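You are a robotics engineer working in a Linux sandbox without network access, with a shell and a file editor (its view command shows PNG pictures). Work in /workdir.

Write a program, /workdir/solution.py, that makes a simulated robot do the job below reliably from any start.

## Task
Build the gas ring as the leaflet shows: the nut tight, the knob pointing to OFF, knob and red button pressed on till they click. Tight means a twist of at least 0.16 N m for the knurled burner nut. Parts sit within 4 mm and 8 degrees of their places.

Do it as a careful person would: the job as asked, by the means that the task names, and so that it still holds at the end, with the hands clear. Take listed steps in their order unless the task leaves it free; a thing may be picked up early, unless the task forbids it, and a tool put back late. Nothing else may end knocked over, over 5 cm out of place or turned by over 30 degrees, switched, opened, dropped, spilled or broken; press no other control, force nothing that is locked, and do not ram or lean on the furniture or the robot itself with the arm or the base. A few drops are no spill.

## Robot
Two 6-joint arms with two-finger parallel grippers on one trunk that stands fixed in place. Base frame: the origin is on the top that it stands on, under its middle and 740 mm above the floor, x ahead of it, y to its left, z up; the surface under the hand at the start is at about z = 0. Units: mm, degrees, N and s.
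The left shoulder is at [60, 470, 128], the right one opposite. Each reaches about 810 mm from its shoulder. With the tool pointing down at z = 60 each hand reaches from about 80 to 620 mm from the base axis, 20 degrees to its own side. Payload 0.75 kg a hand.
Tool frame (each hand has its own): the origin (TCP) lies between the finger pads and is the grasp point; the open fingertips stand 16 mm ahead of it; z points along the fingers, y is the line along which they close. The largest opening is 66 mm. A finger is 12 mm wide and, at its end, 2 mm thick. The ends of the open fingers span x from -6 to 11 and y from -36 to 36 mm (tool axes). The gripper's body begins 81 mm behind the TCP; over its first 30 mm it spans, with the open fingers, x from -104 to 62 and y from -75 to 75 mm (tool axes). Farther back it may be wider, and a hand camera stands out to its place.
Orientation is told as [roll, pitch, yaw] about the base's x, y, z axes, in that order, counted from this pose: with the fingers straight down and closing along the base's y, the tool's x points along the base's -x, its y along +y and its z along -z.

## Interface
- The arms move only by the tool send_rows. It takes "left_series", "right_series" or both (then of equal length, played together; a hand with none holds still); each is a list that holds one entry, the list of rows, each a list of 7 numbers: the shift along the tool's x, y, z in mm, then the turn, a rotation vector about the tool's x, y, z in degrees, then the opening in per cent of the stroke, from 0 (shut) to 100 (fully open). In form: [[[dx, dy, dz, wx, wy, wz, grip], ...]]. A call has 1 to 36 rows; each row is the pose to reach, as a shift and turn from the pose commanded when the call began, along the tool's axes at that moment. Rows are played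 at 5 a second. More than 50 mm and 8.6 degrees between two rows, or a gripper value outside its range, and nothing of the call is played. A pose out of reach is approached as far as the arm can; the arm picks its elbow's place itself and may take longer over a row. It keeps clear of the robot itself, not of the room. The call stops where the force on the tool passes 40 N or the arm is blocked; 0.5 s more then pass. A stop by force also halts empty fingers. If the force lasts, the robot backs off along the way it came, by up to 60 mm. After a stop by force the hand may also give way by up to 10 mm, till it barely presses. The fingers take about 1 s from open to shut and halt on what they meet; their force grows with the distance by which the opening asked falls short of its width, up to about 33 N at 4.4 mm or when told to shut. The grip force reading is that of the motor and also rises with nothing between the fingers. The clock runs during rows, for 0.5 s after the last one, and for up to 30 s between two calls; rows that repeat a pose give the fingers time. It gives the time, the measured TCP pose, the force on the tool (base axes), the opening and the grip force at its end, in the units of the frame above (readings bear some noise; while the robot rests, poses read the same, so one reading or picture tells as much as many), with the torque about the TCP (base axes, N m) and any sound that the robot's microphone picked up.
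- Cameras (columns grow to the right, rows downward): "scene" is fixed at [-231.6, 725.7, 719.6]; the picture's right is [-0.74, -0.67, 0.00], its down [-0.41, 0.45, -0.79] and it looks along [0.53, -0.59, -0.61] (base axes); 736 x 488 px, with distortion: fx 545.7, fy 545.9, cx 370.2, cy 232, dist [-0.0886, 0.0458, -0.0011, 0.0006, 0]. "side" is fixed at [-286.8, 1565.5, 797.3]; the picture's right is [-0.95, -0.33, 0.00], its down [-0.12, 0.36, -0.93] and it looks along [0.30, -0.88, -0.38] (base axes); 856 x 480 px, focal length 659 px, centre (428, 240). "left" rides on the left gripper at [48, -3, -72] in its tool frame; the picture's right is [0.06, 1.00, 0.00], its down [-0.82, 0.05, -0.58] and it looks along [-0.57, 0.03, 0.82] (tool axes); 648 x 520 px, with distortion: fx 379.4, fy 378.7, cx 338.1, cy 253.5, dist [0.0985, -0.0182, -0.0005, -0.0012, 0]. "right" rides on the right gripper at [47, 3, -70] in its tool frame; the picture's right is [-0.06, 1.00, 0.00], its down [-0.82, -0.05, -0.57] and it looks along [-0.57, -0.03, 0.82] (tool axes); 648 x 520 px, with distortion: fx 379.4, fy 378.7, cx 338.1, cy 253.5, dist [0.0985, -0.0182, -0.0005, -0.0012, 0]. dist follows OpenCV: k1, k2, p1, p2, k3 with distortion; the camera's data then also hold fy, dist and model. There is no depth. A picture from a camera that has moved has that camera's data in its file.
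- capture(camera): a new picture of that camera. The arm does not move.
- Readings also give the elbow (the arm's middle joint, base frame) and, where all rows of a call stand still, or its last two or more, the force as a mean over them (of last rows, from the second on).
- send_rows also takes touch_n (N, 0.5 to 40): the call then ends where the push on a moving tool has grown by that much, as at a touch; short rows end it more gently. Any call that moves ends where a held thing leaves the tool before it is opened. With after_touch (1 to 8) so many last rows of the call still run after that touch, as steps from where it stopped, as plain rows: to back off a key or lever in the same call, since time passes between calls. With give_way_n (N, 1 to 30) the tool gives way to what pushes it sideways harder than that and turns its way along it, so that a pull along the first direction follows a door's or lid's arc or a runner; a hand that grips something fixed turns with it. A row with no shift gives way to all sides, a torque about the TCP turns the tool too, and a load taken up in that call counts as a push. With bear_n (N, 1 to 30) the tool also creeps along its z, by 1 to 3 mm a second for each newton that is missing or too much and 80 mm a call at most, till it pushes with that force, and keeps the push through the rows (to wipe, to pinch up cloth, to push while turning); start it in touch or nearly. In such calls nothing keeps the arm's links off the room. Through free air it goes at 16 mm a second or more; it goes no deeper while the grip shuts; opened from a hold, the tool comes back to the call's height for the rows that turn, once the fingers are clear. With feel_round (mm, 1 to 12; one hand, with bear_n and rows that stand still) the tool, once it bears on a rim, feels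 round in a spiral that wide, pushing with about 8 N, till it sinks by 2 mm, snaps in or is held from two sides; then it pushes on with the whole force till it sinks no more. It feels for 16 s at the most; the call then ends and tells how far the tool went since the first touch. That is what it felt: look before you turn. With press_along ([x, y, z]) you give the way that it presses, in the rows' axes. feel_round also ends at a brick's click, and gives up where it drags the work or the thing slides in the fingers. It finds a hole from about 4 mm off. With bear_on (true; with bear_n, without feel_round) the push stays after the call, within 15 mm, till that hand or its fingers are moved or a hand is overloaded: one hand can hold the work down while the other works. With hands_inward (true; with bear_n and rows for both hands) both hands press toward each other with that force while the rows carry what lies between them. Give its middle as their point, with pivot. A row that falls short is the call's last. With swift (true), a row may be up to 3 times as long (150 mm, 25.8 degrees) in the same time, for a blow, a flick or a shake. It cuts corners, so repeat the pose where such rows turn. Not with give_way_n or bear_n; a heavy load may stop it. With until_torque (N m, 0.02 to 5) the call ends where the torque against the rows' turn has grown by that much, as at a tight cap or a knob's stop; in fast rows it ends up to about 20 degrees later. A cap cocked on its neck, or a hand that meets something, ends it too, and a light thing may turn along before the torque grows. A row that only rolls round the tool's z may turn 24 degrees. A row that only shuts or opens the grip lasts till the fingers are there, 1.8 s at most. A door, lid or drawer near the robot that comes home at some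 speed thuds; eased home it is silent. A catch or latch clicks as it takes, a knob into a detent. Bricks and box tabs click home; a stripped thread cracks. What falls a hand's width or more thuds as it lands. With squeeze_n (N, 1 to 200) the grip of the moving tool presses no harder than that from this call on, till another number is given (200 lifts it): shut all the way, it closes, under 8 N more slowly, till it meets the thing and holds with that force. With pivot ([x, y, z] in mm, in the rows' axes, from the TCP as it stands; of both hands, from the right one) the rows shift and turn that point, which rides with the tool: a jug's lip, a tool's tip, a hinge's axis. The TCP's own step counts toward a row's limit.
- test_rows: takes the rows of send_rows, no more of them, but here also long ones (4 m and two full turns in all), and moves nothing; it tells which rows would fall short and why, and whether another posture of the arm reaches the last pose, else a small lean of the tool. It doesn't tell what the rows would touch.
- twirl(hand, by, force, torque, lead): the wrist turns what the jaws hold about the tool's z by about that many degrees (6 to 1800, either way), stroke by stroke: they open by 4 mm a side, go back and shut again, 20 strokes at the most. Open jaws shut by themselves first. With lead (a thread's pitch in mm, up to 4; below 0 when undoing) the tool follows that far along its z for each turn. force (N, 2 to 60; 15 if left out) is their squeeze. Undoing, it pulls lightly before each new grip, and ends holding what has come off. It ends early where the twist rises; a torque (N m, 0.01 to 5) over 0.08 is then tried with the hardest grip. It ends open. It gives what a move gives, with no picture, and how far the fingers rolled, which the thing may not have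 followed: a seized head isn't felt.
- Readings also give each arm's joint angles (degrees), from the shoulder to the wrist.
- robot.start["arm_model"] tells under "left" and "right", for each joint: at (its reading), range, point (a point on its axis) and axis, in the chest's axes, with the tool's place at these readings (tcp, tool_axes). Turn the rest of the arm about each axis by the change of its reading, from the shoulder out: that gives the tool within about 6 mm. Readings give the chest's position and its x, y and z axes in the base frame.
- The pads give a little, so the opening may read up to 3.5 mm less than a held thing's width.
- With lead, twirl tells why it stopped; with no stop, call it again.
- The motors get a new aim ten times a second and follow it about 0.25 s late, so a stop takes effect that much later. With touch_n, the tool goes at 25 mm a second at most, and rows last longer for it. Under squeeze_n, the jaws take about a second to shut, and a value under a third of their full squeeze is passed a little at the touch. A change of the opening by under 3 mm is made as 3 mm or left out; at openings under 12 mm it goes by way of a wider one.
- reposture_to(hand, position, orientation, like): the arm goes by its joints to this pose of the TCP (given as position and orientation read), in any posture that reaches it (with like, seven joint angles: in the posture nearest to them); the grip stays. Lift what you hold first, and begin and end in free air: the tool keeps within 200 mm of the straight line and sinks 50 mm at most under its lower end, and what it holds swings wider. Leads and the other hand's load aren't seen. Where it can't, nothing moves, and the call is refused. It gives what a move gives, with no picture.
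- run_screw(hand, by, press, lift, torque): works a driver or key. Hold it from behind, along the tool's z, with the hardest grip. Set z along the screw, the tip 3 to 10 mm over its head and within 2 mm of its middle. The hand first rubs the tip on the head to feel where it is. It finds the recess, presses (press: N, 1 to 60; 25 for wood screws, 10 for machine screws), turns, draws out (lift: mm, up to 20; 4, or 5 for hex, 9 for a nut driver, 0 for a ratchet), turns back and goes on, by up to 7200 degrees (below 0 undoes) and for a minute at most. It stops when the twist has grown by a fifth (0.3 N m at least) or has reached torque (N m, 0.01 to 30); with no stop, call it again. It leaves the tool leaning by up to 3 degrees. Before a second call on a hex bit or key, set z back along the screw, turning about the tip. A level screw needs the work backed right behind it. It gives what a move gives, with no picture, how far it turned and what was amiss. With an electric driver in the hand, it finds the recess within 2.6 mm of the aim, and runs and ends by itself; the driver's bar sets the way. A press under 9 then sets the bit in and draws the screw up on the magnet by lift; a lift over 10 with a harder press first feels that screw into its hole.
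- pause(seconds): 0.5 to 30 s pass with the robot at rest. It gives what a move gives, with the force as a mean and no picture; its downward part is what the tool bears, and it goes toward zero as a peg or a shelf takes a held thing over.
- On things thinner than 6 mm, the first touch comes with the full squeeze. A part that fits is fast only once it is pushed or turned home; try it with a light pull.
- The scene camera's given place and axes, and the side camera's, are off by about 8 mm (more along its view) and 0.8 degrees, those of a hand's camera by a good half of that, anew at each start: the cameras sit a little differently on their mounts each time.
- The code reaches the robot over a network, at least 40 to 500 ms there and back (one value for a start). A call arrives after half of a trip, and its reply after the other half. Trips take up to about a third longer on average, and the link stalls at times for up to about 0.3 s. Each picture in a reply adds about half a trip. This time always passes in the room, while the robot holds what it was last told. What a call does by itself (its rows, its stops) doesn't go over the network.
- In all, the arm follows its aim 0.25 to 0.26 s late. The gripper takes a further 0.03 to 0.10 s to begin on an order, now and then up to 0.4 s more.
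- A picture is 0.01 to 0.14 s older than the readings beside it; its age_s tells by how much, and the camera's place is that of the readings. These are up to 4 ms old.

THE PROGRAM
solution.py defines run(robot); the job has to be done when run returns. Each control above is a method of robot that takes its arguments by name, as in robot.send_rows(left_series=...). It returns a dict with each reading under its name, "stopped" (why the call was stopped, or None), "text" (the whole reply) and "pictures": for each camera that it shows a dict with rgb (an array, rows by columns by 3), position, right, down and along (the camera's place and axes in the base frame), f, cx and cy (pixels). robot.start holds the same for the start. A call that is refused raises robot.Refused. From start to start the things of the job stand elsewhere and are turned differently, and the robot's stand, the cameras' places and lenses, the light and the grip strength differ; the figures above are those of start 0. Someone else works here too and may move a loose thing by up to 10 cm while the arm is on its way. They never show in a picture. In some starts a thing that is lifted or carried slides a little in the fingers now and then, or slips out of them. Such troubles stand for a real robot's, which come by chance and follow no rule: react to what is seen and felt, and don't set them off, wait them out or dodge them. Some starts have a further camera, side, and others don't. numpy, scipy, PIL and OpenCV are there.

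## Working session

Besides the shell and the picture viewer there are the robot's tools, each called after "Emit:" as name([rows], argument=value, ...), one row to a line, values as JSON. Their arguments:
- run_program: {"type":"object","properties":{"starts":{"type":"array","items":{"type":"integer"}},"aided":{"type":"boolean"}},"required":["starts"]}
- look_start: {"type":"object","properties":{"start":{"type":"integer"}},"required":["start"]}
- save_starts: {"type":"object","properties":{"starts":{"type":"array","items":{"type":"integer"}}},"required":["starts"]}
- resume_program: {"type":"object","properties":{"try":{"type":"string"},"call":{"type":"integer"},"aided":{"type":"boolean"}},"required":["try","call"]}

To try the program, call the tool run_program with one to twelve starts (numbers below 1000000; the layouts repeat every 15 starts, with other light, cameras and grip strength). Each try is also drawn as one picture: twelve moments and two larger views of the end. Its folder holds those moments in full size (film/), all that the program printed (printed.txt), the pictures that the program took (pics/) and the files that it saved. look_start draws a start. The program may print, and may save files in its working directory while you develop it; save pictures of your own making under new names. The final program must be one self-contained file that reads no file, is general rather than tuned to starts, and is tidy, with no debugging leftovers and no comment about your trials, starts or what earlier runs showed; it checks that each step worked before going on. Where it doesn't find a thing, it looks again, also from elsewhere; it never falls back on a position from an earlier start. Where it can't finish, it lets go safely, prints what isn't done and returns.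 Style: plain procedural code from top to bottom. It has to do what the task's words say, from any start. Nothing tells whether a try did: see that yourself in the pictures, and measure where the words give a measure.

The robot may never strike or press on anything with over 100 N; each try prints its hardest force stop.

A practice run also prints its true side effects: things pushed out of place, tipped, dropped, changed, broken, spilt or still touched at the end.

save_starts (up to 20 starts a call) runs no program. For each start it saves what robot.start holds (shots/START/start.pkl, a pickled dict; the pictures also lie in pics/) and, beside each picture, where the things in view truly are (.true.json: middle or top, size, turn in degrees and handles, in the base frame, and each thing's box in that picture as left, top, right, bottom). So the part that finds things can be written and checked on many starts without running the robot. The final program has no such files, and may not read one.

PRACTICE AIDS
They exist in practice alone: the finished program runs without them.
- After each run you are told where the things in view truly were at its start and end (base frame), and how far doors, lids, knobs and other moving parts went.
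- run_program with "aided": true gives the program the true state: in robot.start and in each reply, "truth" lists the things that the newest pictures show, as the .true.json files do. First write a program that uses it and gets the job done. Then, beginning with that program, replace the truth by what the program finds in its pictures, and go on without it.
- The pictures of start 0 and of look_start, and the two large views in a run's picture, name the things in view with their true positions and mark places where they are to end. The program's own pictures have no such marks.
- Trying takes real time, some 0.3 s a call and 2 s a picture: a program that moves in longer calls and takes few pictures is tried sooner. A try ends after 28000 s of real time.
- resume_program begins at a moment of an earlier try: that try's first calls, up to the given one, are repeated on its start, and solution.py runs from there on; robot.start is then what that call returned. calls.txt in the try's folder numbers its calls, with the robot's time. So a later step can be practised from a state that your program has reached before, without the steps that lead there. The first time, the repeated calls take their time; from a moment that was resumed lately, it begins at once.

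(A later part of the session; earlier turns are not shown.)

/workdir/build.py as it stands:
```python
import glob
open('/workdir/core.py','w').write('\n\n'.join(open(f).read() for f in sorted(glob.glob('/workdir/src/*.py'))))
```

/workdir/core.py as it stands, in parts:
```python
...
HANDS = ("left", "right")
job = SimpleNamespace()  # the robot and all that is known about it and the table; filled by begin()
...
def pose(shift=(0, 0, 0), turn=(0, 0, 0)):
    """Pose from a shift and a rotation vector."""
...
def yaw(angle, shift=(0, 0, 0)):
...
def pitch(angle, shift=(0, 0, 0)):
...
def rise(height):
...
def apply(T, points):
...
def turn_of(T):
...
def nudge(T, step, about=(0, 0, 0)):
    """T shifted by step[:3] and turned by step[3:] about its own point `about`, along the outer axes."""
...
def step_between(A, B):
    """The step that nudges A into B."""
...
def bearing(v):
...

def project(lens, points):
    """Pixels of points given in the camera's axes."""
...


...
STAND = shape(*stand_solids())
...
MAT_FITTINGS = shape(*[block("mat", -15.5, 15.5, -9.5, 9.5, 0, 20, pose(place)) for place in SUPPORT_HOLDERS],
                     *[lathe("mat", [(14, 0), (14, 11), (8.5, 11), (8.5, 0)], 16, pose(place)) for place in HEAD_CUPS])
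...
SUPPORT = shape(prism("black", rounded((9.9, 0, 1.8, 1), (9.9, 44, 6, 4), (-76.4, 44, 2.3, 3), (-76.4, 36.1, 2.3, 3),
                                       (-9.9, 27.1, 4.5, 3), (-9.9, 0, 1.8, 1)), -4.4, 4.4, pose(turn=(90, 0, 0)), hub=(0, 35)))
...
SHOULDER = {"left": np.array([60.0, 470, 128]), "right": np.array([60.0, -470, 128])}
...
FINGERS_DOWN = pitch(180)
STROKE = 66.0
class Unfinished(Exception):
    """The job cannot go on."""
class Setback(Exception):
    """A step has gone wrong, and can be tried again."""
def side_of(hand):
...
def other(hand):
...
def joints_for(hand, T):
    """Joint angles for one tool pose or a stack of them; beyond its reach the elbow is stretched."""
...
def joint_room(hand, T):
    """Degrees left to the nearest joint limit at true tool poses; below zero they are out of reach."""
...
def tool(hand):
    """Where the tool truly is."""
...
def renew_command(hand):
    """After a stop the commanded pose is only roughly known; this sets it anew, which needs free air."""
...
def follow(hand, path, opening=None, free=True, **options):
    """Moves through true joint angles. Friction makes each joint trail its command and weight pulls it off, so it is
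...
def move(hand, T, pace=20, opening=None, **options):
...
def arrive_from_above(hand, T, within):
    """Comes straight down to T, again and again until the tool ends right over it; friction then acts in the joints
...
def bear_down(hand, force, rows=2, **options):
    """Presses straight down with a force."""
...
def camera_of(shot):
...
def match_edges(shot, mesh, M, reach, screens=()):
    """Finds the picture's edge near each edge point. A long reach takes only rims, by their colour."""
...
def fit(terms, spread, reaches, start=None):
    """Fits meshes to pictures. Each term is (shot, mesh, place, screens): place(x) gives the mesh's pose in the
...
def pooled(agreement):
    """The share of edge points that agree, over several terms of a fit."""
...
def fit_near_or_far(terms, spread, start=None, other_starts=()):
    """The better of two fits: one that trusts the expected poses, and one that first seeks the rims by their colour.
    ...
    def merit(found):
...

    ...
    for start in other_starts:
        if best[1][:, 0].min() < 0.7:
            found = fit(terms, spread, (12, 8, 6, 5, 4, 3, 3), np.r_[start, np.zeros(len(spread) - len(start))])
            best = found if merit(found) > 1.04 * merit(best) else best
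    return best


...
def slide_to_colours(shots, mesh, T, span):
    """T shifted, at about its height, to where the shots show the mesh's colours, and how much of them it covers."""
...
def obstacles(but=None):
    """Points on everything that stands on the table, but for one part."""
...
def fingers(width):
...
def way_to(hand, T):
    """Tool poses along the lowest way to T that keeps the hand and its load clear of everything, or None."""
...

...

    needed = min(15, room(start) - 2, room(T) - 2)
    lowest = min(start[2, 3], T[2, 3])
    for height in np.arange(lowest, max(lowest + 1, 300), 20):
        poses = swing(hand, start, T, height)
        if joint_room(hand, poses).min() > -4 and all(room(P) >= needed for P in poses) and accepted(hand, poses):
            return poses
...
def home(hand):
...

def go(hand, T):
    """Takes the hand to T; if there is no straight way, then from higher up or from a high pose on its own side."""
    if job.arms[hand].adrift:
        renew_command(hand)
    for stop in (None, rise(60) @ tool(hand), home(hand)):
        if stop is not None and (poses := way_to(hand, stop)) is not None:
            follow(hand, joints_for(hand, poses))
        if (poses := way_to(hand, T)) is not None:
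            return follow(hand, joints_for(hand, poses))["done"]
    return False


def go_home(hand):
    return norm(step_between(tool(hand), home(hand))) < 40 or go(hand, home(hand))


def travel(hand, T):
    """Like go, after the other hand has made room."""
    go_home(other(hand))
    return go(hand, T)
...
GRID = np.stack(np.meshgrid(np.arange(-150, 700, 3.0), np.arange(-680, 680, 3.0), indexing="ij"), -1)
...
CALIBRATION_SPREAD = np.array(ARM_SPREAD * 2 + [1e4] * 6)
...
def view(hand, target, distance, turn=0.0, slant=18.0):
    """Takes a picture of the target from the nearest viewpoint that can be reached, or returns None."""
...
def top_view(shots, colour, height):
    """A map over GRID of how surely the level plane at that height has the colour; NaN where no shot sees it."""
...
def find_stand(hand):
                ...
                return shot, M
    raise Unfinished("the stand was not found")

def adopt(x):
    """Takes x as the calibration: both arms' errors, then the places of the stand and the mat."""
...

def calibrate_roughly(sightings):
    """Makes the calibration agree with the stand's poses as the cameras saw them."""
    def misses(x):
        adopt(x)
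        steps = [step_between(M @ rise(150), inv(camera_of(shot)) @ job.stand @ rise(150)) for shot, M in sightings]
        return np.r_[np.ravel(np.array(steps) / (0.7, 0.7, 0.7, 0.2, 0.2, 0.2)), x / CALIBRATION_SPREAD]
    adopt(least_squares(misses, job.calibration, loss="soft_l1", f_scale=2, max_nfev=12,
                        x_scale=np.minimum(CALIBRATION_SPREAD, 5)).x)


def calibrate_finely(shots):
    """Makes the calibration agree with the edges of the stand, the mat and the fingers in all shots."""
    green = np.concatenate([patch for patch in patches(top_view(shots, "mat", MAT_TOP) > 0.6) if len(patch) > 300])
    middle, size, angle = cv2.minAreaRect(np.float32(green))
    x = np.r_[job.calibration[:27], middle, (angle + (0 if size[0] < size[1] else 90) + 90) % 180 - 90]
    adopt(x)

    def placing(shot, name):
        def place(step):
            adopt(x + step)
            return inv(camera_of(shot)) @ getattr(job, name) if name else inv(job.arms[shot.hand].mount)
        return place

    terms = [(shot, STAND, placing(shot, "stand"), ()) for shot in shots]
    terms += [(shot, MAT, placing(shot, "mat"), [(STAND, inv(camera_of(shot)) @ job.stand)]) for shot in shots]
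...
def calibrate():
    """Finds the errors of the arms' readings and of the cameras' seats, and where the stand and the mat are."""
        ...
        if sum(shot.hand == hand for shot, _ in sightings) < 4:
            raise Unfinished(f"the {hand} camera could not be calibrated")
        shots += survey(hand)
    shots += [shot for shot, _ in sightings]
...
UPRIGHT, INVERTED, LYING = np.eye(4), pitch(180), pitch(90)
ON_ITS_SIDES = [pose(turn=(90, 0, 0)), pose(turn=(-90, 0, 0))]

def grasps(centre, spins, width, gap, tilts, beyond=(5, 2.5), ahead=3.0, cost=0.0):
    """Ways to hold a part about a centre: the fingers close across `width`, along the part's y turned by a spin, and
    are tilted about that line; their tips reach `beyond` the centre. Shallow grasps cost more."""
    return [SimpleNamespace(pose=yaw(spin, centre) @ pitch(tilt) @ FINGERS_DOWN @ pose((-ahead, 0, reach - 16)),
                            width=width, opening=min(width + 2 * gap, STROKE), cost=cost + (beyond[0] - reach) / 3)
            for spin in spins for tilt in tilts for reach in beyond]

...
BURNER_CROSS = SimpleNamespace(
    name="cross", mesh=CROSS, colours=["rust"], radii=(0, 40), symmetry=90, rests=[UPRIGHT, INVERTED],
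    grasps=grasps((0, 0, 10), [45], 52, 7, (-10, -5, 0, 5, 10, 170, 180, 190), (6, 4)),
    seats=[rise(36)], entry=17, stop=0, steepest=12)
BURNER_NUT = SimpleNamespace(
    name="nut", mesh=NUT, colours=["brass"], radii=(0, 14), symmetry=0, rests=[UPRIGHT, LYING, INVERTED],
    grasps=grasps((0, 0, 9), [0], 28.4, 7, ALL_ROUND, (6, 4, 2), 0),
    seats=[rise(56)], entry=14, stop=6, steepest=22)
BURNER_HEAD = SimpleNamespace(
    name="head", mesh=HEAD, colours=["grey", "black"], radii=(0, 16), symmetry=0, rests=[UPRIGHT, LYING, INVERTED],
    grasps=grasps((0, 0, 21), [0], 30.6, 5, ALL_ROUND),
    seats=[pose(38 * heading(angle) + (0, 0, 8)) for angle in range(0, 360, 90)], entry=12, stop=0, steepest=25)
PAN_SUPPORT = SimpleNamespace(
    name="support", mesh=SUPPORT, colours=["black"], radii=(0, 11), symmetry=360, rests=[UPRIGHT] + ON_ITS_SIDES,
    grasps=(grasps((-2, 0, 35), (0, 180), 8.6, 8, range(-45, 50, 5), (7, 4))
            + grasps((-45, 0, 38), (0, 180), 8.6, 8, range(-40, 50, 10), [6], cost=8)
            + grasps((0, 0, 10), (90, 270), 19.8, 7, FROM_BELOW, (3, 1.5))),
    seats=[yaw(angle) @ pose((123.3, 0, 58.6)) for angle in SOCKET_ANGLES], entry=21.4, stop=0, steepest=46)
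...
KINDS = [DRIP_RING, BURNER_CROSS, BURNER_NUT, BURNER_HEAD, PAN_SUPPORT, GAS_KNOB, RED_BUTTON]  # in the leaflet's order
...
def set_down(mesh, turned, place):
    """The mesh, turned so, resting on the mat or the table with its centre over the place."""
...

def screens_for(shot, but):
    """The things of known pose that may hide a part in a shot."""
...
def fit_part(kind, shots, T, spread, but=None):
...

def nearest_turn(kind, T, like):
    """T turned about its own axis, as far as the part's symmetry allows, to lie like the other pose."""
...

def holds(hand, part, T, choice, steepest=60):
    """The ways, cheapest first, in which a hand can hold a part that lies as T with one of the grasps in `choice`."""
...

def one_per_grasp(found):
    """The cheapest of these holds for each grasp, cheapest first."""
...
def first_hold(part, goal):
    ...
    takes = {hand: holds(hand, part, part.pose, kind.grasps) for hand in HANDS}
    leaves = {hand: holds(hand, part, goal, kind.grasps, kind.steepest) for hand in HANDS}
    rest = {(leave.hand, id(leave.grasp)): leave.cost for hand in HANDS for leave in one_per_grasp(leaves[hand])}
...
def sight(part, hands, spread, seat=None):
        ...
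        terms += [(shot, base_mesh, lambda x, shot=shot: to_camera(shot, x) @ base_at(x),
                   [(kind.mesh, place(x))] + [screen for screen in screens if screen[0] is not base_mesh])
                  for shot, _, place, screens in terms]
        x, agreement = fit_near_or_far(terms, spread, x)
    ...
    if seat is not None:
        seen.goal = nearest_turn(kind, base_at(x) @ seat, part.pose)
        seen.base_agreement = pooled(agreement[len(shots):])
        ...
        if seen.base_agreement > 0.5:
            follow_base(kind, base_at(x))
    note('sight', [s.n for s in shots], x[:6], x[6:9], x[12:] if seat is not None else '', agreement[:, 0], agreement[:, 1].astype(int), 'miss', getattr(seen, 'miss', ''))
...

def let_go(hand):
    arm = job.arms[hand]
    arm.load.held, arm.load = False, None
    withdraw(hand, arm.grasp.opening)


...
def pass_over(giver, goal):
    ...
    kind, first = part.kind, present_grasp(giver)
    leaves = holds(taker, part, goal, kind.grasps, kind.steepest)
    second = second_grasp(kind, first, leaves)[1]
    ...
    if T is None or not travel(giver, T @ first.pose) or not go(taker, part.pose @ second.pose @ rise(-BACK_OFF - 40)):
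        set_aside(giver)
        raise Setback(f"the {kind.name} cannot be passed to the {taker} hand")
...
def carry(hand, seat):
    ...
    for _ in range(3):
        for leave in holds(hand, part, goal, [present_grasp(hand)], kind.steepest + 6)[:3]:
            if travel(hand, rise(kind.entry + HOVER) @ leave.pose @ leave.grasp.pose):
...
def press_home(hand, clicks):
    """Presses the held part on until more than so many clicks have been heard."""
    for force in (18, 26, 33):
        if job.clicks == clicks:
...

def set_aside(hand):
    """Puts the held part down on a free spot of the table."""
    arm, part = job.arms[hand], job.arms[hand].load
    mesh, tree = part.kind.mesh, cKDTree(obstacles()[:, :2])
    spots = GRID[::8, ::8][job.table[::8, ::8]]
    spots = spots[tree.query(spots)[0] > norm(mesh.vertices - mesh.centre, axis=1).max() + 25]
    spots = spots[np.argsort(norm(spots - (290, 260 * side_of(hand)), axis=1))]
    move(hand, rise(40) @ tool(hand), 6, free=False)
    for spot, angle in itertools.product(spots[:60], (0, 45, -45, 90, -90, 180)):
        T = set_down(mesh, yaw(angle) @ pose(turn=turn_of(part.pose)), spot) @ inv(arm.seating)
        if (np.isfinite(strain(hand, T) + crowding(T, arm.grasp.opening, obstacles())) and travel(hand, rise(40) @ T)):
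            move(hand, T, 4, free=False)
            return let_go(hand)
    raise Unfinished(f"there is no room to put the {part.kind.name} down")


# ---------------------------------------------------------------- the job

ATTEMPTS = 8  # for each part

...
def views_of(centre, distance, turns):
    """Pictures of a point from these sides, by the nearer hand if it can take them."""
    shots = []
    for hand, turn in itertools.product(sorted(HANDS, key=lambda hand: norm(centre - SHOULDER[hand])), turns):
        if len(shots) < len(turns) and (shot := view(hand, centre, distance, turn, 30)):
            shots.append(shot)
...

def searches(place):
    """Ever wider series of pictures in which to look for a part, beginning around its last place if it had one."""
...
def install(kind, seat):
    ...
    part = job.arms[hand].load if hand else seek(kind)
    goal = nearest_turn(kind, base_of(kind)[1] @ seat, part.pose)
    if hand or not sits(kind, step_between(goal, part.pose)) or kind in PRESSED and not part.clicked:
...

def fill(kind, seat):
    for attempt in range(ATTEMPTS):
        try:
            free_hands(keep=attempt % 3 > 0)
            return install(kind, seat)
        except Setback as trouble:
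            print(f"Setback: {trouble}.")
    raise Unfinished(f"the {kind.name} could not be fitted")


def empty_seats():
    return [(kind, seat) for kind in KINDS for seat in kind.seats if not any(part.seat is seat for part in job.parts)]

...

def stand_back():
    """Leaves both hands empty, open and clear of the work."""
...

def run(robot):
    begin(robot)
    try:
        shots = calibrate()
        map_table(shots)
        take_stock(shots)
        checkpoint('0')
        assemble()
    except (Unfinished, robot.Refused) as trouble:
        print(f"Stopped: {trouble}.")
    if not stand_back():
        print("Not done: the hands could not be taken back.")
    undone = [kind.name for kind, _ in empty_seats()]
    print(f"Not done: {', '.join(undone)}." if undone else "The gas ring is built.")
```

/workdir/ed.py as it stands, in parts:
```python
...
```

```bash
cd /workdir && export OMP_NUM_THREADS=1 && cat > t29.py <<'E'
from off import *
import re
for run in sorted(glob.glob('runs/027_start*')+glob.glob('runs/030_start*')):
    run=run[5:]
    if run=='030_start40': continue
    R=rec(run);ck=pickle.load(open(f'runs/{run}/ck_0.pkl','rb'));job.stand=ck['stand'];job.mat=ck['mat']
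    n=[i for i,s in enumerate(R['shots']) if s['hand']=='left' and 1<i<10];shots=[shot(R,i) for i in n]
    ground=top_view(shots,'mat',41)+top_view(shots,'wood',41);dark=np.fmax(top_view(shots,'black',41),top_view(shots,'grey',41))
    o=[]
    for a in range(0,360,90):
        lid=apply(job.stand@yaw(a),[(x,y,0) for x in (-155,-145,-135,-125) for y in range(-65,30,10)]);c=tuple(np.round((lid[:,:2]-GRID[0,0])/3).astype(int).T)
        E=[match_edges(s,STAND,inv(camera_of(s))@job.stand@yaw(a),4) for s in shots]
        o.append((np.nanmean(ground[c]),np.nanmean(dark[c]),sum(np.sum(e.found&(np.abs(e.offsets)<1.5)) for e in E)/sum(len(e.found) for e in E)))
    o=np.array(o);print(run,round(bearing(job.stand[:3,0])),'ground',o[:,0],'dark',o[:,1],'edges',o[:,2],re.findall(r'Setback: the (\w+) is not where',open(f'runs/{run}/log.txt').read()))
E
python t29.py 2>&1 | grep -v Warn
```

```text
027_start16 4 ground [0.03 0.96 0.08 0.75] dark [0.78 0.   0.72 0.15] edges [0.84 0.76 0.78 0.8 ] []
027_start20 1 ground [0.03 0.93 0.11 0.86] dark [0.78 0.   0.73 0.03] edges [0.84 0.74 0.78 0.79] []
027_start21 0 ground [0.02 0.93 0.35 0.99] dark [0.82 0.   0.44 0.02] edges [0.84 0.75 0.78 0.81] []
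027_start22 -7 ground [0.02 0.92 0.17 0.53] dark [0.81 0.   0.63 0.17] edges [0.86 0.77 0.8  0.81] []
027_start28 -3 ground [0.03 0.93 0.92 0.91] dark [0.81 0.   0.05 0.07] edges [0.81 0.71 0.75 0.77] []
027_start29 0 ground [0.04 0.94 0.27 0.98] dark [0.78 0.   0.55 0.  ] edges [0.81 0.73 0.75 0.78] []
030_start27 -1 ground [0.01 0.9  0.48 0.98] dark [0.85 0.03 0.36 0.  ] edges [0.81 0.71 0.75 0.76] []
030_start30 -1 ground [0.02 0.94 0.3  1.  ] dark [0.83 0.01 0.54 0.  ] edges [0.83 0.74 0.77 0.78] []
030_start32 0 ground [0.04 0.93 0.3  0.93] dark [0.8  0.03 0.58 0.06] edges [0.87 0.76 0.79 0.81] []
030_start33 0 ground [0.   0.93 0.3  1.  ] dark [0.83 0.01 0.51 0.  ] edges [0.82 0.73 0.76 0.77] []
030_start34 0 ground [0.01 0.93 0.18 0.96] dark [0.85 0.   0.63 0.  ] edges [0.84 0.76 0.79 0.81] ['cross']
030_start38 -180 ground [0.32 0.96 0.03 0.92] dark [0.55 0.03 0.84 0.  ] edges [0.75 0.81 0.85 0.76] []
030_start39 0 ground [0.03 0.91 0.32 0.97] dark [0.79 0.   0.46 0.  ] edges [0.84 0.74 0.77 0.79] []
030_start41 0 ground [0.02 0.92 0.3  0.89] dark [0.8  0.   0.59 0.05] edges [0.83 0.74 0.77 0.78] ['head']
```

```bash
cd /workdir && export OMP_NUM_THREADS=1 && cp -r src old/src_ctx6a && python - <<'E'
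from ed import *
# geometry
sub('1','''def project(lens, points):''','''def nearest_turn(T, like, symmetry):
    """T turned about its own z by a multiple of `symmetry`, or freely if that is 0, to lie like the other pose."""
    angle = bearing((inv(T) @ like)[:3, 0])
    return T @ yaw(symmetry * round(angle / symmetry) if symmetry else angle)


def project(lens, points):''')
func('8','nearest_turn','')
sub('9','nearest_turn(kind, base_at(x) @ seat, part.pose)','nearest_turn(base_at(x) @ seat, part.pose, kind.symmetry)')
sub('a','nearest_turn(kind, base_of(kind)[1] @ seat, part.pose)','nearest_turn(base_of(kind)[1] @ seat, part.pose, kind.symmetry)')
# vision
sub('4','''        if best[1][:, 0].min() < 0.7:
            found = fit(terms, spread, (12, 8, 6, 5, 4, 3, 3), np.r_[start, np.zeros(len(spread) - len(start))])
            best = found if merit(found) > 1.04 * merit(best) else best
''','''        if best[1][:, 0].min() < 0.65:
            found = fit(terms, spread, (12, 8, 6, 5, 4, 3, 3), np.r_[start, np.zeros(len(spread) - len(start))])
            best = found if merit(found) > 1.1 * merit(best) else best
''')
# room
sub('5','''    lowest = min(start[2, 3], T[2, 3])
''','''    lowest, limit = min(start[2, 3], T[2, 3]), min(-4, joint_room(hand, start) - 1)
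''')
sub('5','joint_room(hand, poses).min() > -4 and','joint_room(hand, poses).min() > limit and')
func('5','go','''
def go(hand, T):
    """Takes the hand to T; if there is no straight way, then from higher up or from a high pose on its own side."""
    def along(poses):
        reply = follow(hand, joints_for(hand, poses))
        if "force" in str(reply["stopped"]):
            raise Setback(f"the {hand} hand has met something on its way")
        return reply["done"]

    if job.arms[hand].adrift:
        renew_command(hand)
    drawn_back = pose(np.r_[0.08 * (SHOULDER[hand] - tool(hand)[:3, 3])[:2], 60]) @ tool(hand)
    for stop in (None, drawn_back, home(hand)):
        if stop is not None and (poses := way_to(hand, stop)) is not None:
            along(poses)
        if (poses := way_to(hand, T)) is not None:
            return along(poses)
    return False
''')
# calibration
func('6','calibrate_roughly','''
def calibrate_roughly(sightings):
    """Makes the calibration agree with the stand's poses as the cameras saw them, but for quarter turns."""
    sightings = [(shot, nearest_turn(M, inv(camera_of(shot)) @ job.stand, 90)) for shot, M in sightings]

    def misses(x):
        adopt(x)
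        steps = [step_between(M @ rise(150), inv(camera_of(shot)) @ job.stand @ rise(150)) for shot, M in sightings]
        return np.r_[np.ravel(np.array(steps) / (0.7, 0.7, 0.7, 0.2, 0.2, 0.2)), x / CALIBRATION_SPREAD]
    adopt(least_squares(misses, job.calibration, loss="soft_l1", f_scale=2, max_nfev=12,
                        x_scale=np.minimum(CALIBRATION_SPREAD, 5)).x)


def face_stand(shots):
    """But for its valve box, the stand looks alike from four sides; this takes the quarter turn that fits best."""
    def agreement(angle):
        matches = [match_edges(shot, STAND, inv(camera_of(shot)) @ job.stand @ yaw(angle), 4) for shot in shots]
        return np.concatenate([edges.found & (np.abs(edges.offsets) < 1.5) for edges in matches]).mean()
    note('face', np.array([agreement(a) for a in range(0, 360, 90)]))
    adopt(job.calibration + np.eye(30)[26] * max(range(0, 360, 90), key=agreement))
''')
sub('6','''    adopt(x + step)
    return agreement
''','''    adopt(x + step)
    note('calibration', pooled(agreement[:len(shots)]), np.sort([a for a, n in agreement[:len(shots)] if n > 150])[:4])
    if sum(share < 0.4 for share, count in agreement[:len(shots)] if count > 150) > 2:
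        raise Setback("the pictures of the stand do not agree")
''')
sub('6','''            raise Unfinished(f"the {hand} camera could not be calibrated")
''','''            raise Setback(f"the {hand} camera could not be calibrated")
        face_stand([shot for shot, _ in sightings])
''')
sub('6','raise Unfinished("the stand was not found")','raise Setback("the stand was not found")')
# parts
sub('7','''def grasps(centre, spins, width, gap, tilts, beyond=(5, 2.5), ahead=3.0, cost=0.0):
    """Ways to hold a part about a centre: the fingers close across `width`, along the part's y turned by a spin, and
    are tilted about that line; their tips reach `beyond` the centre. Shallow grasps cost more."""
    return [SimpleNamespace(pose=yaw(spin, centre) @ pitch(tilt) @ FINGERS_DOWN @ pose((-ahead, 0, reach - 16)),
                            width=width, opening=min(width + 2 * gap, STROKE), cost=cost + (beyond[0] - reach) / 3)
''','''def grasps(centre, spins, width, gap, tilts, beyond=(5, 2.5), ahead=3.0, cost=0.0, firm=True):
    """Ways to hold a part about a centre: the fingers close across `width`, along the part's y turned by a spin, and
    are tilted about that line; their tips reach `beyond` the centre. Shallow grasps cost more, and only firm ones
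    serve for putting the part in."""
    return [SimpleNamespace(pose=yaw(spin, centre) @ pitch(tilt) @ FINGERS_DOWN @ pose((-ahead, 0, reach - 16)), firm=firm,
                            width=width, opening=min(width + 2 * gap, STROKE), cost=cost + (beyond[0] - reach) / 3)
''')
sub('7','range(-40, 50, 10), [6], cost=8)','range(-40, 50, 10), [6], cost=4, firm=False)')
sub('7','''radii=(0, 11), symmetry=360, rests=[UPRIGHT] + ON_ITS_SIDES,''','''radii=(0, 11), symmetry=360,
    rests=[UPRIGHT, pitch(-28), *ON_ITS_SIDES],''')
func('7','screens_for','''
def screens_for(shot, but, base=None):
    """The things of known pose that may hide a part, or the base that it sits on, in a shot."""
    things = [(STAND, job.stand), (MAT_FITTINGS, job.mat)]
    things += [(part.kind.mesh, part.pose) for part in job.parts if (part.seat is not None or part.held) and part is not but]
    beside = other(shot.hand)
    if norm(tool(beside)[:3, 3] - home(beside)[:3, 3]) > 40:
        things.append((fingers(round(job.arms[beside].width, 1)), tool(beside)))
    return [(mesh, inv(camera_of(shot)) @ T) for mesh, T in things if mesh is not base]
''')
# planning
sub('8','''def holds(hand, part, T, choice, steepest=60):''','''def holds(hand, part, T, choice, steepest=60):''')
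sub('8','''def one_per_grasp(found):''','''def placings(hand, part, goal, choice, slack=0):
    """The holds with which a hand can put a part in at the goal."""
    return holds(hand, part, goal, [grasp for grasp in choice if grasp.firm], part.kind.steepest + slack)


def one_per_grasp(found):''')
sub('8','leaves = {hand: holds(hand, part, goal, kind.grasps, kind.steepest) for hand in HANDS}','leaves = {hand: placings(hand, part, goal, kind.grasps) for hand in HANDS}')
# handling
sub('9','leaves = holds(taker, part, goal, kind.grasps, kind.steepest)','leaves = placings(taker, part, goal, kind.grasps)')
sub('9','holds(hand, part, goal, [present_grasp(hand)], kind.steepest + 6)[:3]','placings(hand, part, goal, [present_grasp(hand)], 6)[:3]')
sub('9','''                   [(kind.mesh, place(x))] + [screen for screen in screens if screen[0] is not base_mesh])
                  for shot, _, place, screens in terms]''','''                   [(kind.mesh, place(x)), *screens_for(shot, part, base_mesh)]) for shot, _, place, _ in terms]''')
sub('9','follow_base(kind, base_at(x))','follow_base(base_mesh, base, base_at(x))')
func('9','follow_base','''
def follow_base(mesh, known, seen):
    """Takes note of where the stand or the cross was seen; what sits on it has moved along."""
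    change = yaw(bearing(seen[:3, 0]), np.r_[seen[:2, 3], known[2, 3]]) @ inv(yaw(bearing(known[:3, 0]), known[:3, 3]))
    for part in job.parts:
        if part.seat is not None and (mesh is STAND or part.kind in (BURNER_CROSS, BURNER_HEAD)):
            part.pose = change @ part.pose
    if mesh is STAND:
        job.stand = change @ job.stand
''')
func('9','insert','''
def descend(hand, kind, goal, spiral):
    """Lowers the tool toward the goal. If the part stops at the mouth of its seat, it aims anew, then feels round."""
    def height():
        return step_between(goal, tool(hand))[2]

    for _ in range(3):
        if not arrive_from_above(hand, rise(kind.entry + 2.5) @ goal, 0.4):
            raise Setback(f"the {kind.name} cannot be lined up with its place")
        where(hand, goal, 'over')
        move(hand, rise(max(kind.entry - 7, kind.stop - 1)) @ goal, 3, free=False)
        where(hand, goal, 'mouth')
        if height() < kind.entry - 2.5 or norm(step_between(goal, tool(hand))[:2]) < 0.9:
            break
    if height() > kind.entry - 2.5:
        bear_down(hand, 6, feel_round=spiral)
        where(hand, goal, 'felt')
    if norm(step_between(goal, tool(hand))[:2]) < 5 and height() < kind.entry - 2:
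        if height() > kind.stop + 1:
            move(hand, rise(kind.stop - 1 - height()) @ tool(hand), 3, free=False)
            where(hand, goal, 'down')
        if height() > kind.stop + 3:
            bear_down(hand, 6, 8)
            where(hand, goal, 'borne')


def insert(hand, seat):
    """Lowers the held part into its seat, watched by both cameras, until it is seen to be in. Returns the hands that
    watch it."""
    arm, part = job.arms[hand], job.arms[hand].load
    kind = part.kind
    mouth = (rise(kind.entry + 12) @ base_of(kind)[1] @ seat)[:3, 3]
    hands = (hand, other(hand)) if watch(other(hand), mouth, rise(-kind.entry - HOVER) @ tool(hand)) else (hand,)

    def aim():
        seen = sight(part, hands, SLIDING, seat)
        if seen.agreement < 0.4 or seen.base_agreement < 0.42:
            raise Setback(f"the {kind.name} or its place cannot be made out")
        if norm(seen.miss[3:]) > 10 and not placings(hand, part, seen.goal, [present_grasp(hand)], 6):
            raise Setback(f"the {kind.name} has turned in the fingers")
        return seen.goal @ inv(arm.seating)

    for attempt in range(4):
        move(hand, rise(kind.entry + 11) @ aim(), 6)
        descend(hand, kind, aim(), 3 + attempt)
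        seen = sight(part, hands, SLIDING, seat)
        if seen.miss[2] < min(kind.stop + 4, kind.entry - 2) and norm(seen.miss[:2]) < 7:
            return hands
        move(hand, rise(max(kind.entry + 14 - seen.miss[2], 10)) @ tool(hand), 5, free=False)
    raise Setback(f"the {kind.name} does not go in")
''')
sub('9','for force in (18, 26, 33):','for force in (18, 25, 30, 30):')
func('9','set_aside','''
def set_aside(hand):
    """Puts the held part down on a free spot of the table, if possible in a way in which it stays."""
    part, grasp = job.arms[hand].load, present_grasp(hand)
    kind, tree = part.kind, cKDTree(obstacles()[:, :2])
    spots = GRID[::10, ::10][job.table[::10, ::10]]
    spots = spots[tree.query(spots)[0] > norm(kind.mesh.vertices - kind.mesh.centre, axis=1).max() + 20]
    spots = spots[np.argsort(norm(spots - (290, 260 * side_of(hand)), axis=1))]
    move(hand, rise(40) @ tool(hand), 6, free=False)
    rests = [*kind.rests[kind is PAN_SUPPORT:], pose(turn=turn_of(part.pose))]
    ways = (hold for spot in spots[:24:4] for rest in rests for hold in sorted(
        (hold for angle in range(0, 360, 45) for hold in holds(hand, part, set_down(kind.mesh, yaw(angle) @ rest, spot), [grasp])),
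        key=lambda hold: hold.cost)[:1])
    for hold in itertools.islice(ways, 6):
        if travel(hand, rise(40) @ hold.pose @ grasp.pose):
            move(hand, hold.pose @ grasp.pose, 4, free=False)
            return let_go(hand)
    raise Unfinished(f"there is no room to put the {kind.name} down")
''')
# run
sub('a','''    for hand, turn in itertools.product(sorted(HANDS, key=lambda hand: norm(centre - SHOULDER[hand])), turns):
        if len(shots) < len(turns) and (shot''','''    for hand, turn in itertools.product(sorted(HANDS, key=lambda hand: norm(centre - SHOULDER[hand])), turns):
        if len(shots) < len(turns) and not job.arms[hand].load and (shot''')
sub('a','"""Pictures of a point from these sides, by the nearer hand if it can take them."""','"""Pictures of a point from these sides, by the nearer empty hand if it can take them."""')
sub('a','''def searches(place):''','''def inspect_stand():
    """Measures the stand anew, in case it has been moved."""
    known, finds = job.stand, []
    shots = views_of(apply(known, (-40, 0, 45)), 310, (30, -30))
    guesses = (slide_to_colours(shots, STAND, known @ yaw(angle), 100)[0] for angle in (0, 12, -12, 24, -24, 36, -36))
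    for T in itertools.chain([known], guesses) if shots else []:
        follow_base(STAND, job.stand, T)
        x, agreement = fit_near_or_far([(shot, STAND, lambda x, M=inv(camera_of(shot)): M @ nudge(job.stand, x),
                                         screens_for(shot, None, STAND)) for shot in shots], [8, 8, 1, 0.3, 0.3, 5])
        finds.append((pooled(agreement), nudge(job.stand, x)))
        note('stand', pooled(agreement), step_between(known, finds[-1][1]))
        if pooled(agreement) > 0.62:
            break
    follow_base(STAND, job.stand, max([(0.5, known), *finds], key=lambda found: found[0])[1])


def searches(place):''')
sub('a','''    let_go(hand)
    seen = sight(part, hands, [3] * 6, seat)
''','''    let_go(hand)
    goal = nearest_turn(base_of(kind)[1] @ seat, part.pose, kind.symmetry)
    part.pose = rise(kind.stop * (kind is BURNER_NUT)) @ goal
    seen = sight(part, hands, [3] * 6, seat)
''')
func('a','fill','''
def fill(kind, seat):
    for attempt in range(ATTEMPTS):
        try:
            free_hands(keep=attempt % 3 > 0)
            if attempt > 0:
                inspect_stand()
            return install(kind, seat)
        except Setback as trouble:
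            print(f"Setback: {trouble}.")
    raise Unfinished(f"the {kind.name} could not be fitted")
''')
sub('a','''def stand_back():''','''def review():
    """Looks at the parts that lie open on the stand; one that has left its seat counts as loose again."""
    shots = [shot for hand in HANDS for turn in (25, -25) if (shot := view(hand, apply(job.stand, (-40, 0, 60)), 300, turn, 25))]
    for part in [part for part in job.parts if part.seat is not None and part.kind in KINDS[3:]]:
        def in_place(T):
            return sits(part.kind, step_between(nearest_turn(base_of(part.kind)[1] @ part.seat, T, part.kind.symmetry), T))
        seeing = best_shots(shots, middle_of(part))
        found = fit_part(part.kind, seeing, part.pose, [2, 2, 1, 1.5, 1.5, 3], part) if seeing else None
        note('review', part.kind.name, *([found.agreement, step_between(part.pose, found.pose)] if found else []))
        if not (found and found.agreement > 0.55 and in_place(found.pose)) and not (inspect(part) and in_place(part.pose)):
            part.seat, part.clicked = None, False


def prepare():
    """Calibrates the cameras, maps the table and finds the parts."""
    for _ in range(3):
        try:
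            shots = calibrate()
            map_table(shots)
            return take_stock(shots)
        except Setback as trouble:
            print(f"Setback: {trouble}.")
    raise Unfinished("the stand could not be measured")


def stand_back():''')
func('a','run','''
def run(robot):
    begin(robot)
    try:
        prepare()
        checkpoint('0')
        assemble()
        review()
        assemble()
    except (Setback, Unfinished, robot.Refused) as trouble:
        print(f"Stopped: {trouble}.")
    if not stand_back():
        print("Not done: the hands could not be taken back.")
    undone = [kind.name for kind, _ in empty_seats()]
    print(f"Not done: {', '.join(undone)}." if undone else "The gas ring is built.")
''')
E
python build.py; python -c "import core"; grep -n "Unfinished\|settle(" core.py; python - <<'E'
import sys; sys.path.insert(0,'/workdir')
from core import *
v=apply(pitch(-28),SUPPORT.vertices);print(v[v[:,0]<-50][:,2].min(),v[v[:,0]>-30][:,2].min())
for a in (-26,-27,-28,-29,-30):
    v=apply(pitch(a),SUPPORT.vertices);print(a,v[v[:,0]<-50][:,2].min()-v[v[:,0]>-30][:,2].min())
E
```

```text
269:class Unfinished(Exception):
425:def settle(hand, T, within=0.5):
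1494:        arrived = settle(hand, T @ rise(-back), 1.5 if back else 1.0)
1656:        settle(hand, grasp_at(hand, begin), 0.7)
1692:    raise Unfinished(f"there is no room to put the {kind.name} down")
1771:    raise Unfinished(f"no loose {kind.name} was found")
1827:    raise Unfinished(f"the {kind.name} could not be fitted")
1862:    raise Unfinished("the stand could not be measured")
1871:        except (Setback, Unfinished, job.robot.Refused) as trouble:
1884:    except (Setback, Unfinished, robot.Refused) as trouble:
-3.3223113561155424 -3.802719658565717
-26 3.1436202273208043
-27 1.8122902854739957
-28 0.4804083024501744
-29 -0.8516200175963902
-30 -2.1833889259357493
```

```bash
cd /workdir && ls && wc -l src/*.py && cat build.py && cat full_dev.py && cat harness.py
```

```text
__pycache__
ba.py
build.py
cal.py
core.py
dev.py
dv.py
ed.py
eng.py
fake.py
full_dev.py
harness.py
kin.py
lag.py
mdl.py
mont.py
off.py
old
pf.py
pics
plt.py
r13.sh
runs
shots
solution.py
src
start0
sv.py
t1.py
t10.py
t11.py
t12.py
t13.py
t14.py
t15.py
t16.py
t17.py
t18.py
t19.py
t2.py
t20.py
t21.py
t22.py
t23.py
t24.py
t25.py
t26.py
t27.py
t28.py
t29.py
t3.py
t4.py
t5.py
t6.py
t7.py
t8.py
t9.py
v
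vm.py
   97 src/1_geometry.py
  156 src/2_shapes.py
  225 src/3_arms.py
  286 src/4_vision.py
  128 src/5_room.py
  161 src/6_survey.py
  204 src/7_parts.py
  128 src/8_planning.py
  291 src/9_handling.py
  195 src/a_run.py
 1871 total
import glob
open('/workdir/core.py','w').write('\n\n'.join(open(f).read() for f in sorted(glob.glob('/workdir/src/*.py'))))
import sys,os; sys.path.insert(0,'/workdir')
from harness import *
import core
run=wrap(core.run,True)
"dev only: records what the program sees"
import pickle,time,sys,os,numpy as np,cv2,traceback
import core
from core import job
np.set_printoptions(precision=2,suppress=True,linewidth=200)
class Proxy:
    def __init__(s,robot):
        s.r=robot;s.start=robot.start;s.Refused=robot.Refused;s.calls=0;s.truth={};s.log=[];s.keep(robot.start)
    def keep(s,r):
        t=r.get('truth')
        if t:
            for th in (t if isinstance(t,list) else t.get('things',[])): s.truth.setdefault(th['name'],[]).append((s.calls,th))
    def __getattr__(s,n):
        def f(**kw):
            r=getattr(s.r,n)(**kw);s.calls+=1;s.keep(r)
            if n!='capture':
                known=('stops so far','clock','left_','right_','chest','left joints','right joints')
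                ex=[l for l in r['text'].split('\n') if l.strip() and not l.startswith(known)]
                if ex and n!='test_rows': print(f'   [{s.calls} {n}]',' | '.join(ex).replace('; the commanded pose is now the measured one','')[:400])
                s.log.append((s.calls,n,kw,{k:v for k,v in r.items() if k!='pictures'}))
            else: s.last_capture=r
            return r
        return f
_look=core.look;SH=[]
def look(hand):
    shot=_look(hand);shot.n=len(SH);shot.call=job.robot.calls;r=job.robot.last_capture
    SH.append(dict(hand=hand,lens=shot.lens,joints=shot.joints,width=shot.width,call=shot.call,tag=getattr(job,'tag',''),truth=r.get('truth'),
        tone=np.median(job.arms[hand].tones or [(0.08,0.16,4.7)],axis=0),offsets=job.arms[hand].offsets,mount=job.arms[hand].mount,
        jpg=None,png=cv2.imencode('.png',r['pictures'][hand]['rgb'][...,::-1])[1]))
    return shot
core.look=look
def state(): return {k:v for k,v in vars(job).items() if k not in('robot','debug','shots')}
def finish():
    pickle.dump(dict(shots=SH,state=state(),log=job.robot.log,truth=job.robot.truth),open('rec.pkl','wb'))
def wrap(fn,quiet=False):
    def run(robot):
        t=time.process_time();out=sys.stdout
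        if quiet: sys.stdout=open('log.txt','w',buffering=1)
        try: fn(Proxy(robot))
        except Exception: traceback.print_exc(file=sys.stdout);sys.stdout is out or traceback.print_exc(file=out)
        sys.stdout=out
        if quiet: print(' | '.join(l.strip() for l in open('log.txt') if l.startswith(('Setback','Stopped','Not done','The gas')))[:600])
        print('cpu',round(time.process_time()-t),'calls',job.robot.calls,'shots',len(SH));finish()
    return run
def note(*a,shot=None,mesh=None,M=None,screens=(),tag=None,base=False):
    f=lambda v:(f'{v:.2f}' if isinstance(v,(float,np.floating)) else str(np.round(v,2 if np.abs(v).max(initial=0)<1.01 else 1)) if isinstance(v,np.ndarray) else str(v))
    if a[0] is not None: print(f'[{job.robot.calls}]'+(f'#{shot.n}' if shot else ''),' '.join(' '.join(map(f,a)).split()),flush=True)
    if shot is not None:
        os.makedirs('vis',exist_ok=True);p=f'vis/{shot.n:03d}.jpg'
        im=cv2.imread(p) if os.path.exists(p) else np.ascontiguousarray(shot.image[...,::-1])
        if mesh is not None:
            for x,y in core.visible_edges(shot,mesh,M,screens).pixels: cv2.circle(im,(int(x*16),int(y*16)),8,(255,0,255) if base else (0,255,255),-1,cv2.LINE_AA,4)
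        if not base: cv2.putText(im,f'{shot.n} {tag or a[0]}',(3,515),0,0.5,(0,255,255),1)
        cv2.imwrite(p,im,[1,92])
def where(h,G,txt):
    a=job.arms[h];note(txt,core.step_between(G@a.seating,core.tool(h)@a.seating),'F',a.force,'w',a.width)
def tell(part):
    r=job.robot.last_capture.get('truth') or [];W=core.inv(job.mat@core.pose((-307,-20,-8)));c=core.apply(W@part.pose,part.kind.mesh.centre)
    r=[t for t in r if t['name'].endswith(part.kind.name)]
    if r:
        t=min(r,key=lambda t:core.norm(c-t['centre']));print('      truth',*map(int,t['centre']),'yaw',t['yaw'],'tilt',t['tilt'],'| mine',np.round(c,1),round(core.bearing((W@part.pose)[:3,0]),1),round(180-core.tilt_of(part.pose),1))
core.note=note;core.where=where;core.tell=tell
def checkpoint(name):
    "state that a resumed try can load"
    s=state();s['parts']=[dict(vars(p),kind=p.kind.name,found=None) for p in job.parts]
    s['arms']={h:dict(vars(a),load=[p is a.load for p in job.parts].index(True) if a.load else None) for h,a in job.arms.items()}
    pickle.dump(s,open(f'ck_{name}.pkl','wb'));print('checkpoint',name,'call',job.robot.calls)
core.checkpoint=checkpoint
def restore(robot,path):
    s=pickle.load(open('/workdir/runs/'+path+'.pkl','rb'));vars(job).clear();vars(job).update(s);job.robot=robot;K={k.name:k for k in core.KINDS}
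    job.parts=[core.SimpleNamespace(**dict(p,kind=K[p['kind']])) for p in s['parts']]
    job.arms={h:core.SimpleNamespace(**dict(a,load=None if a['load'] is None else job.parts[a['load']])) for h,a in s['arms'].items()}
    job.clicks=0
    for a in job.arms.values():
        if not hasattr(a,'sag'): a.sag=a.lags.mean(0);a.play=core.PLAY;a.adrift=True
    core.take_readings(robot.pause(seconds=0.5))
    for p in job.parts:
        if p.seat is not None: p.seat=[t for t in p.kind.seats if np.allclose(t,p.seat)][0]
        vars(p).setdefault('refused',[]);vars(p).setdefault('clicked',False)
def true_parts():
    W=lambda p:core.apply(job.mat@core.pose((-307,-20,-8)),p);T={}
    for n,l in job.robot.truth.items():
        for c,t in l:
            if n.endswith(('head','support')): T[(n,tuple(t['centre']))]=t
            else: T[n]=t
    return [(k,W(t['centre']),t) for k in core.KINDS for t in T.values() if t['name'].endswith(k.name)]
```

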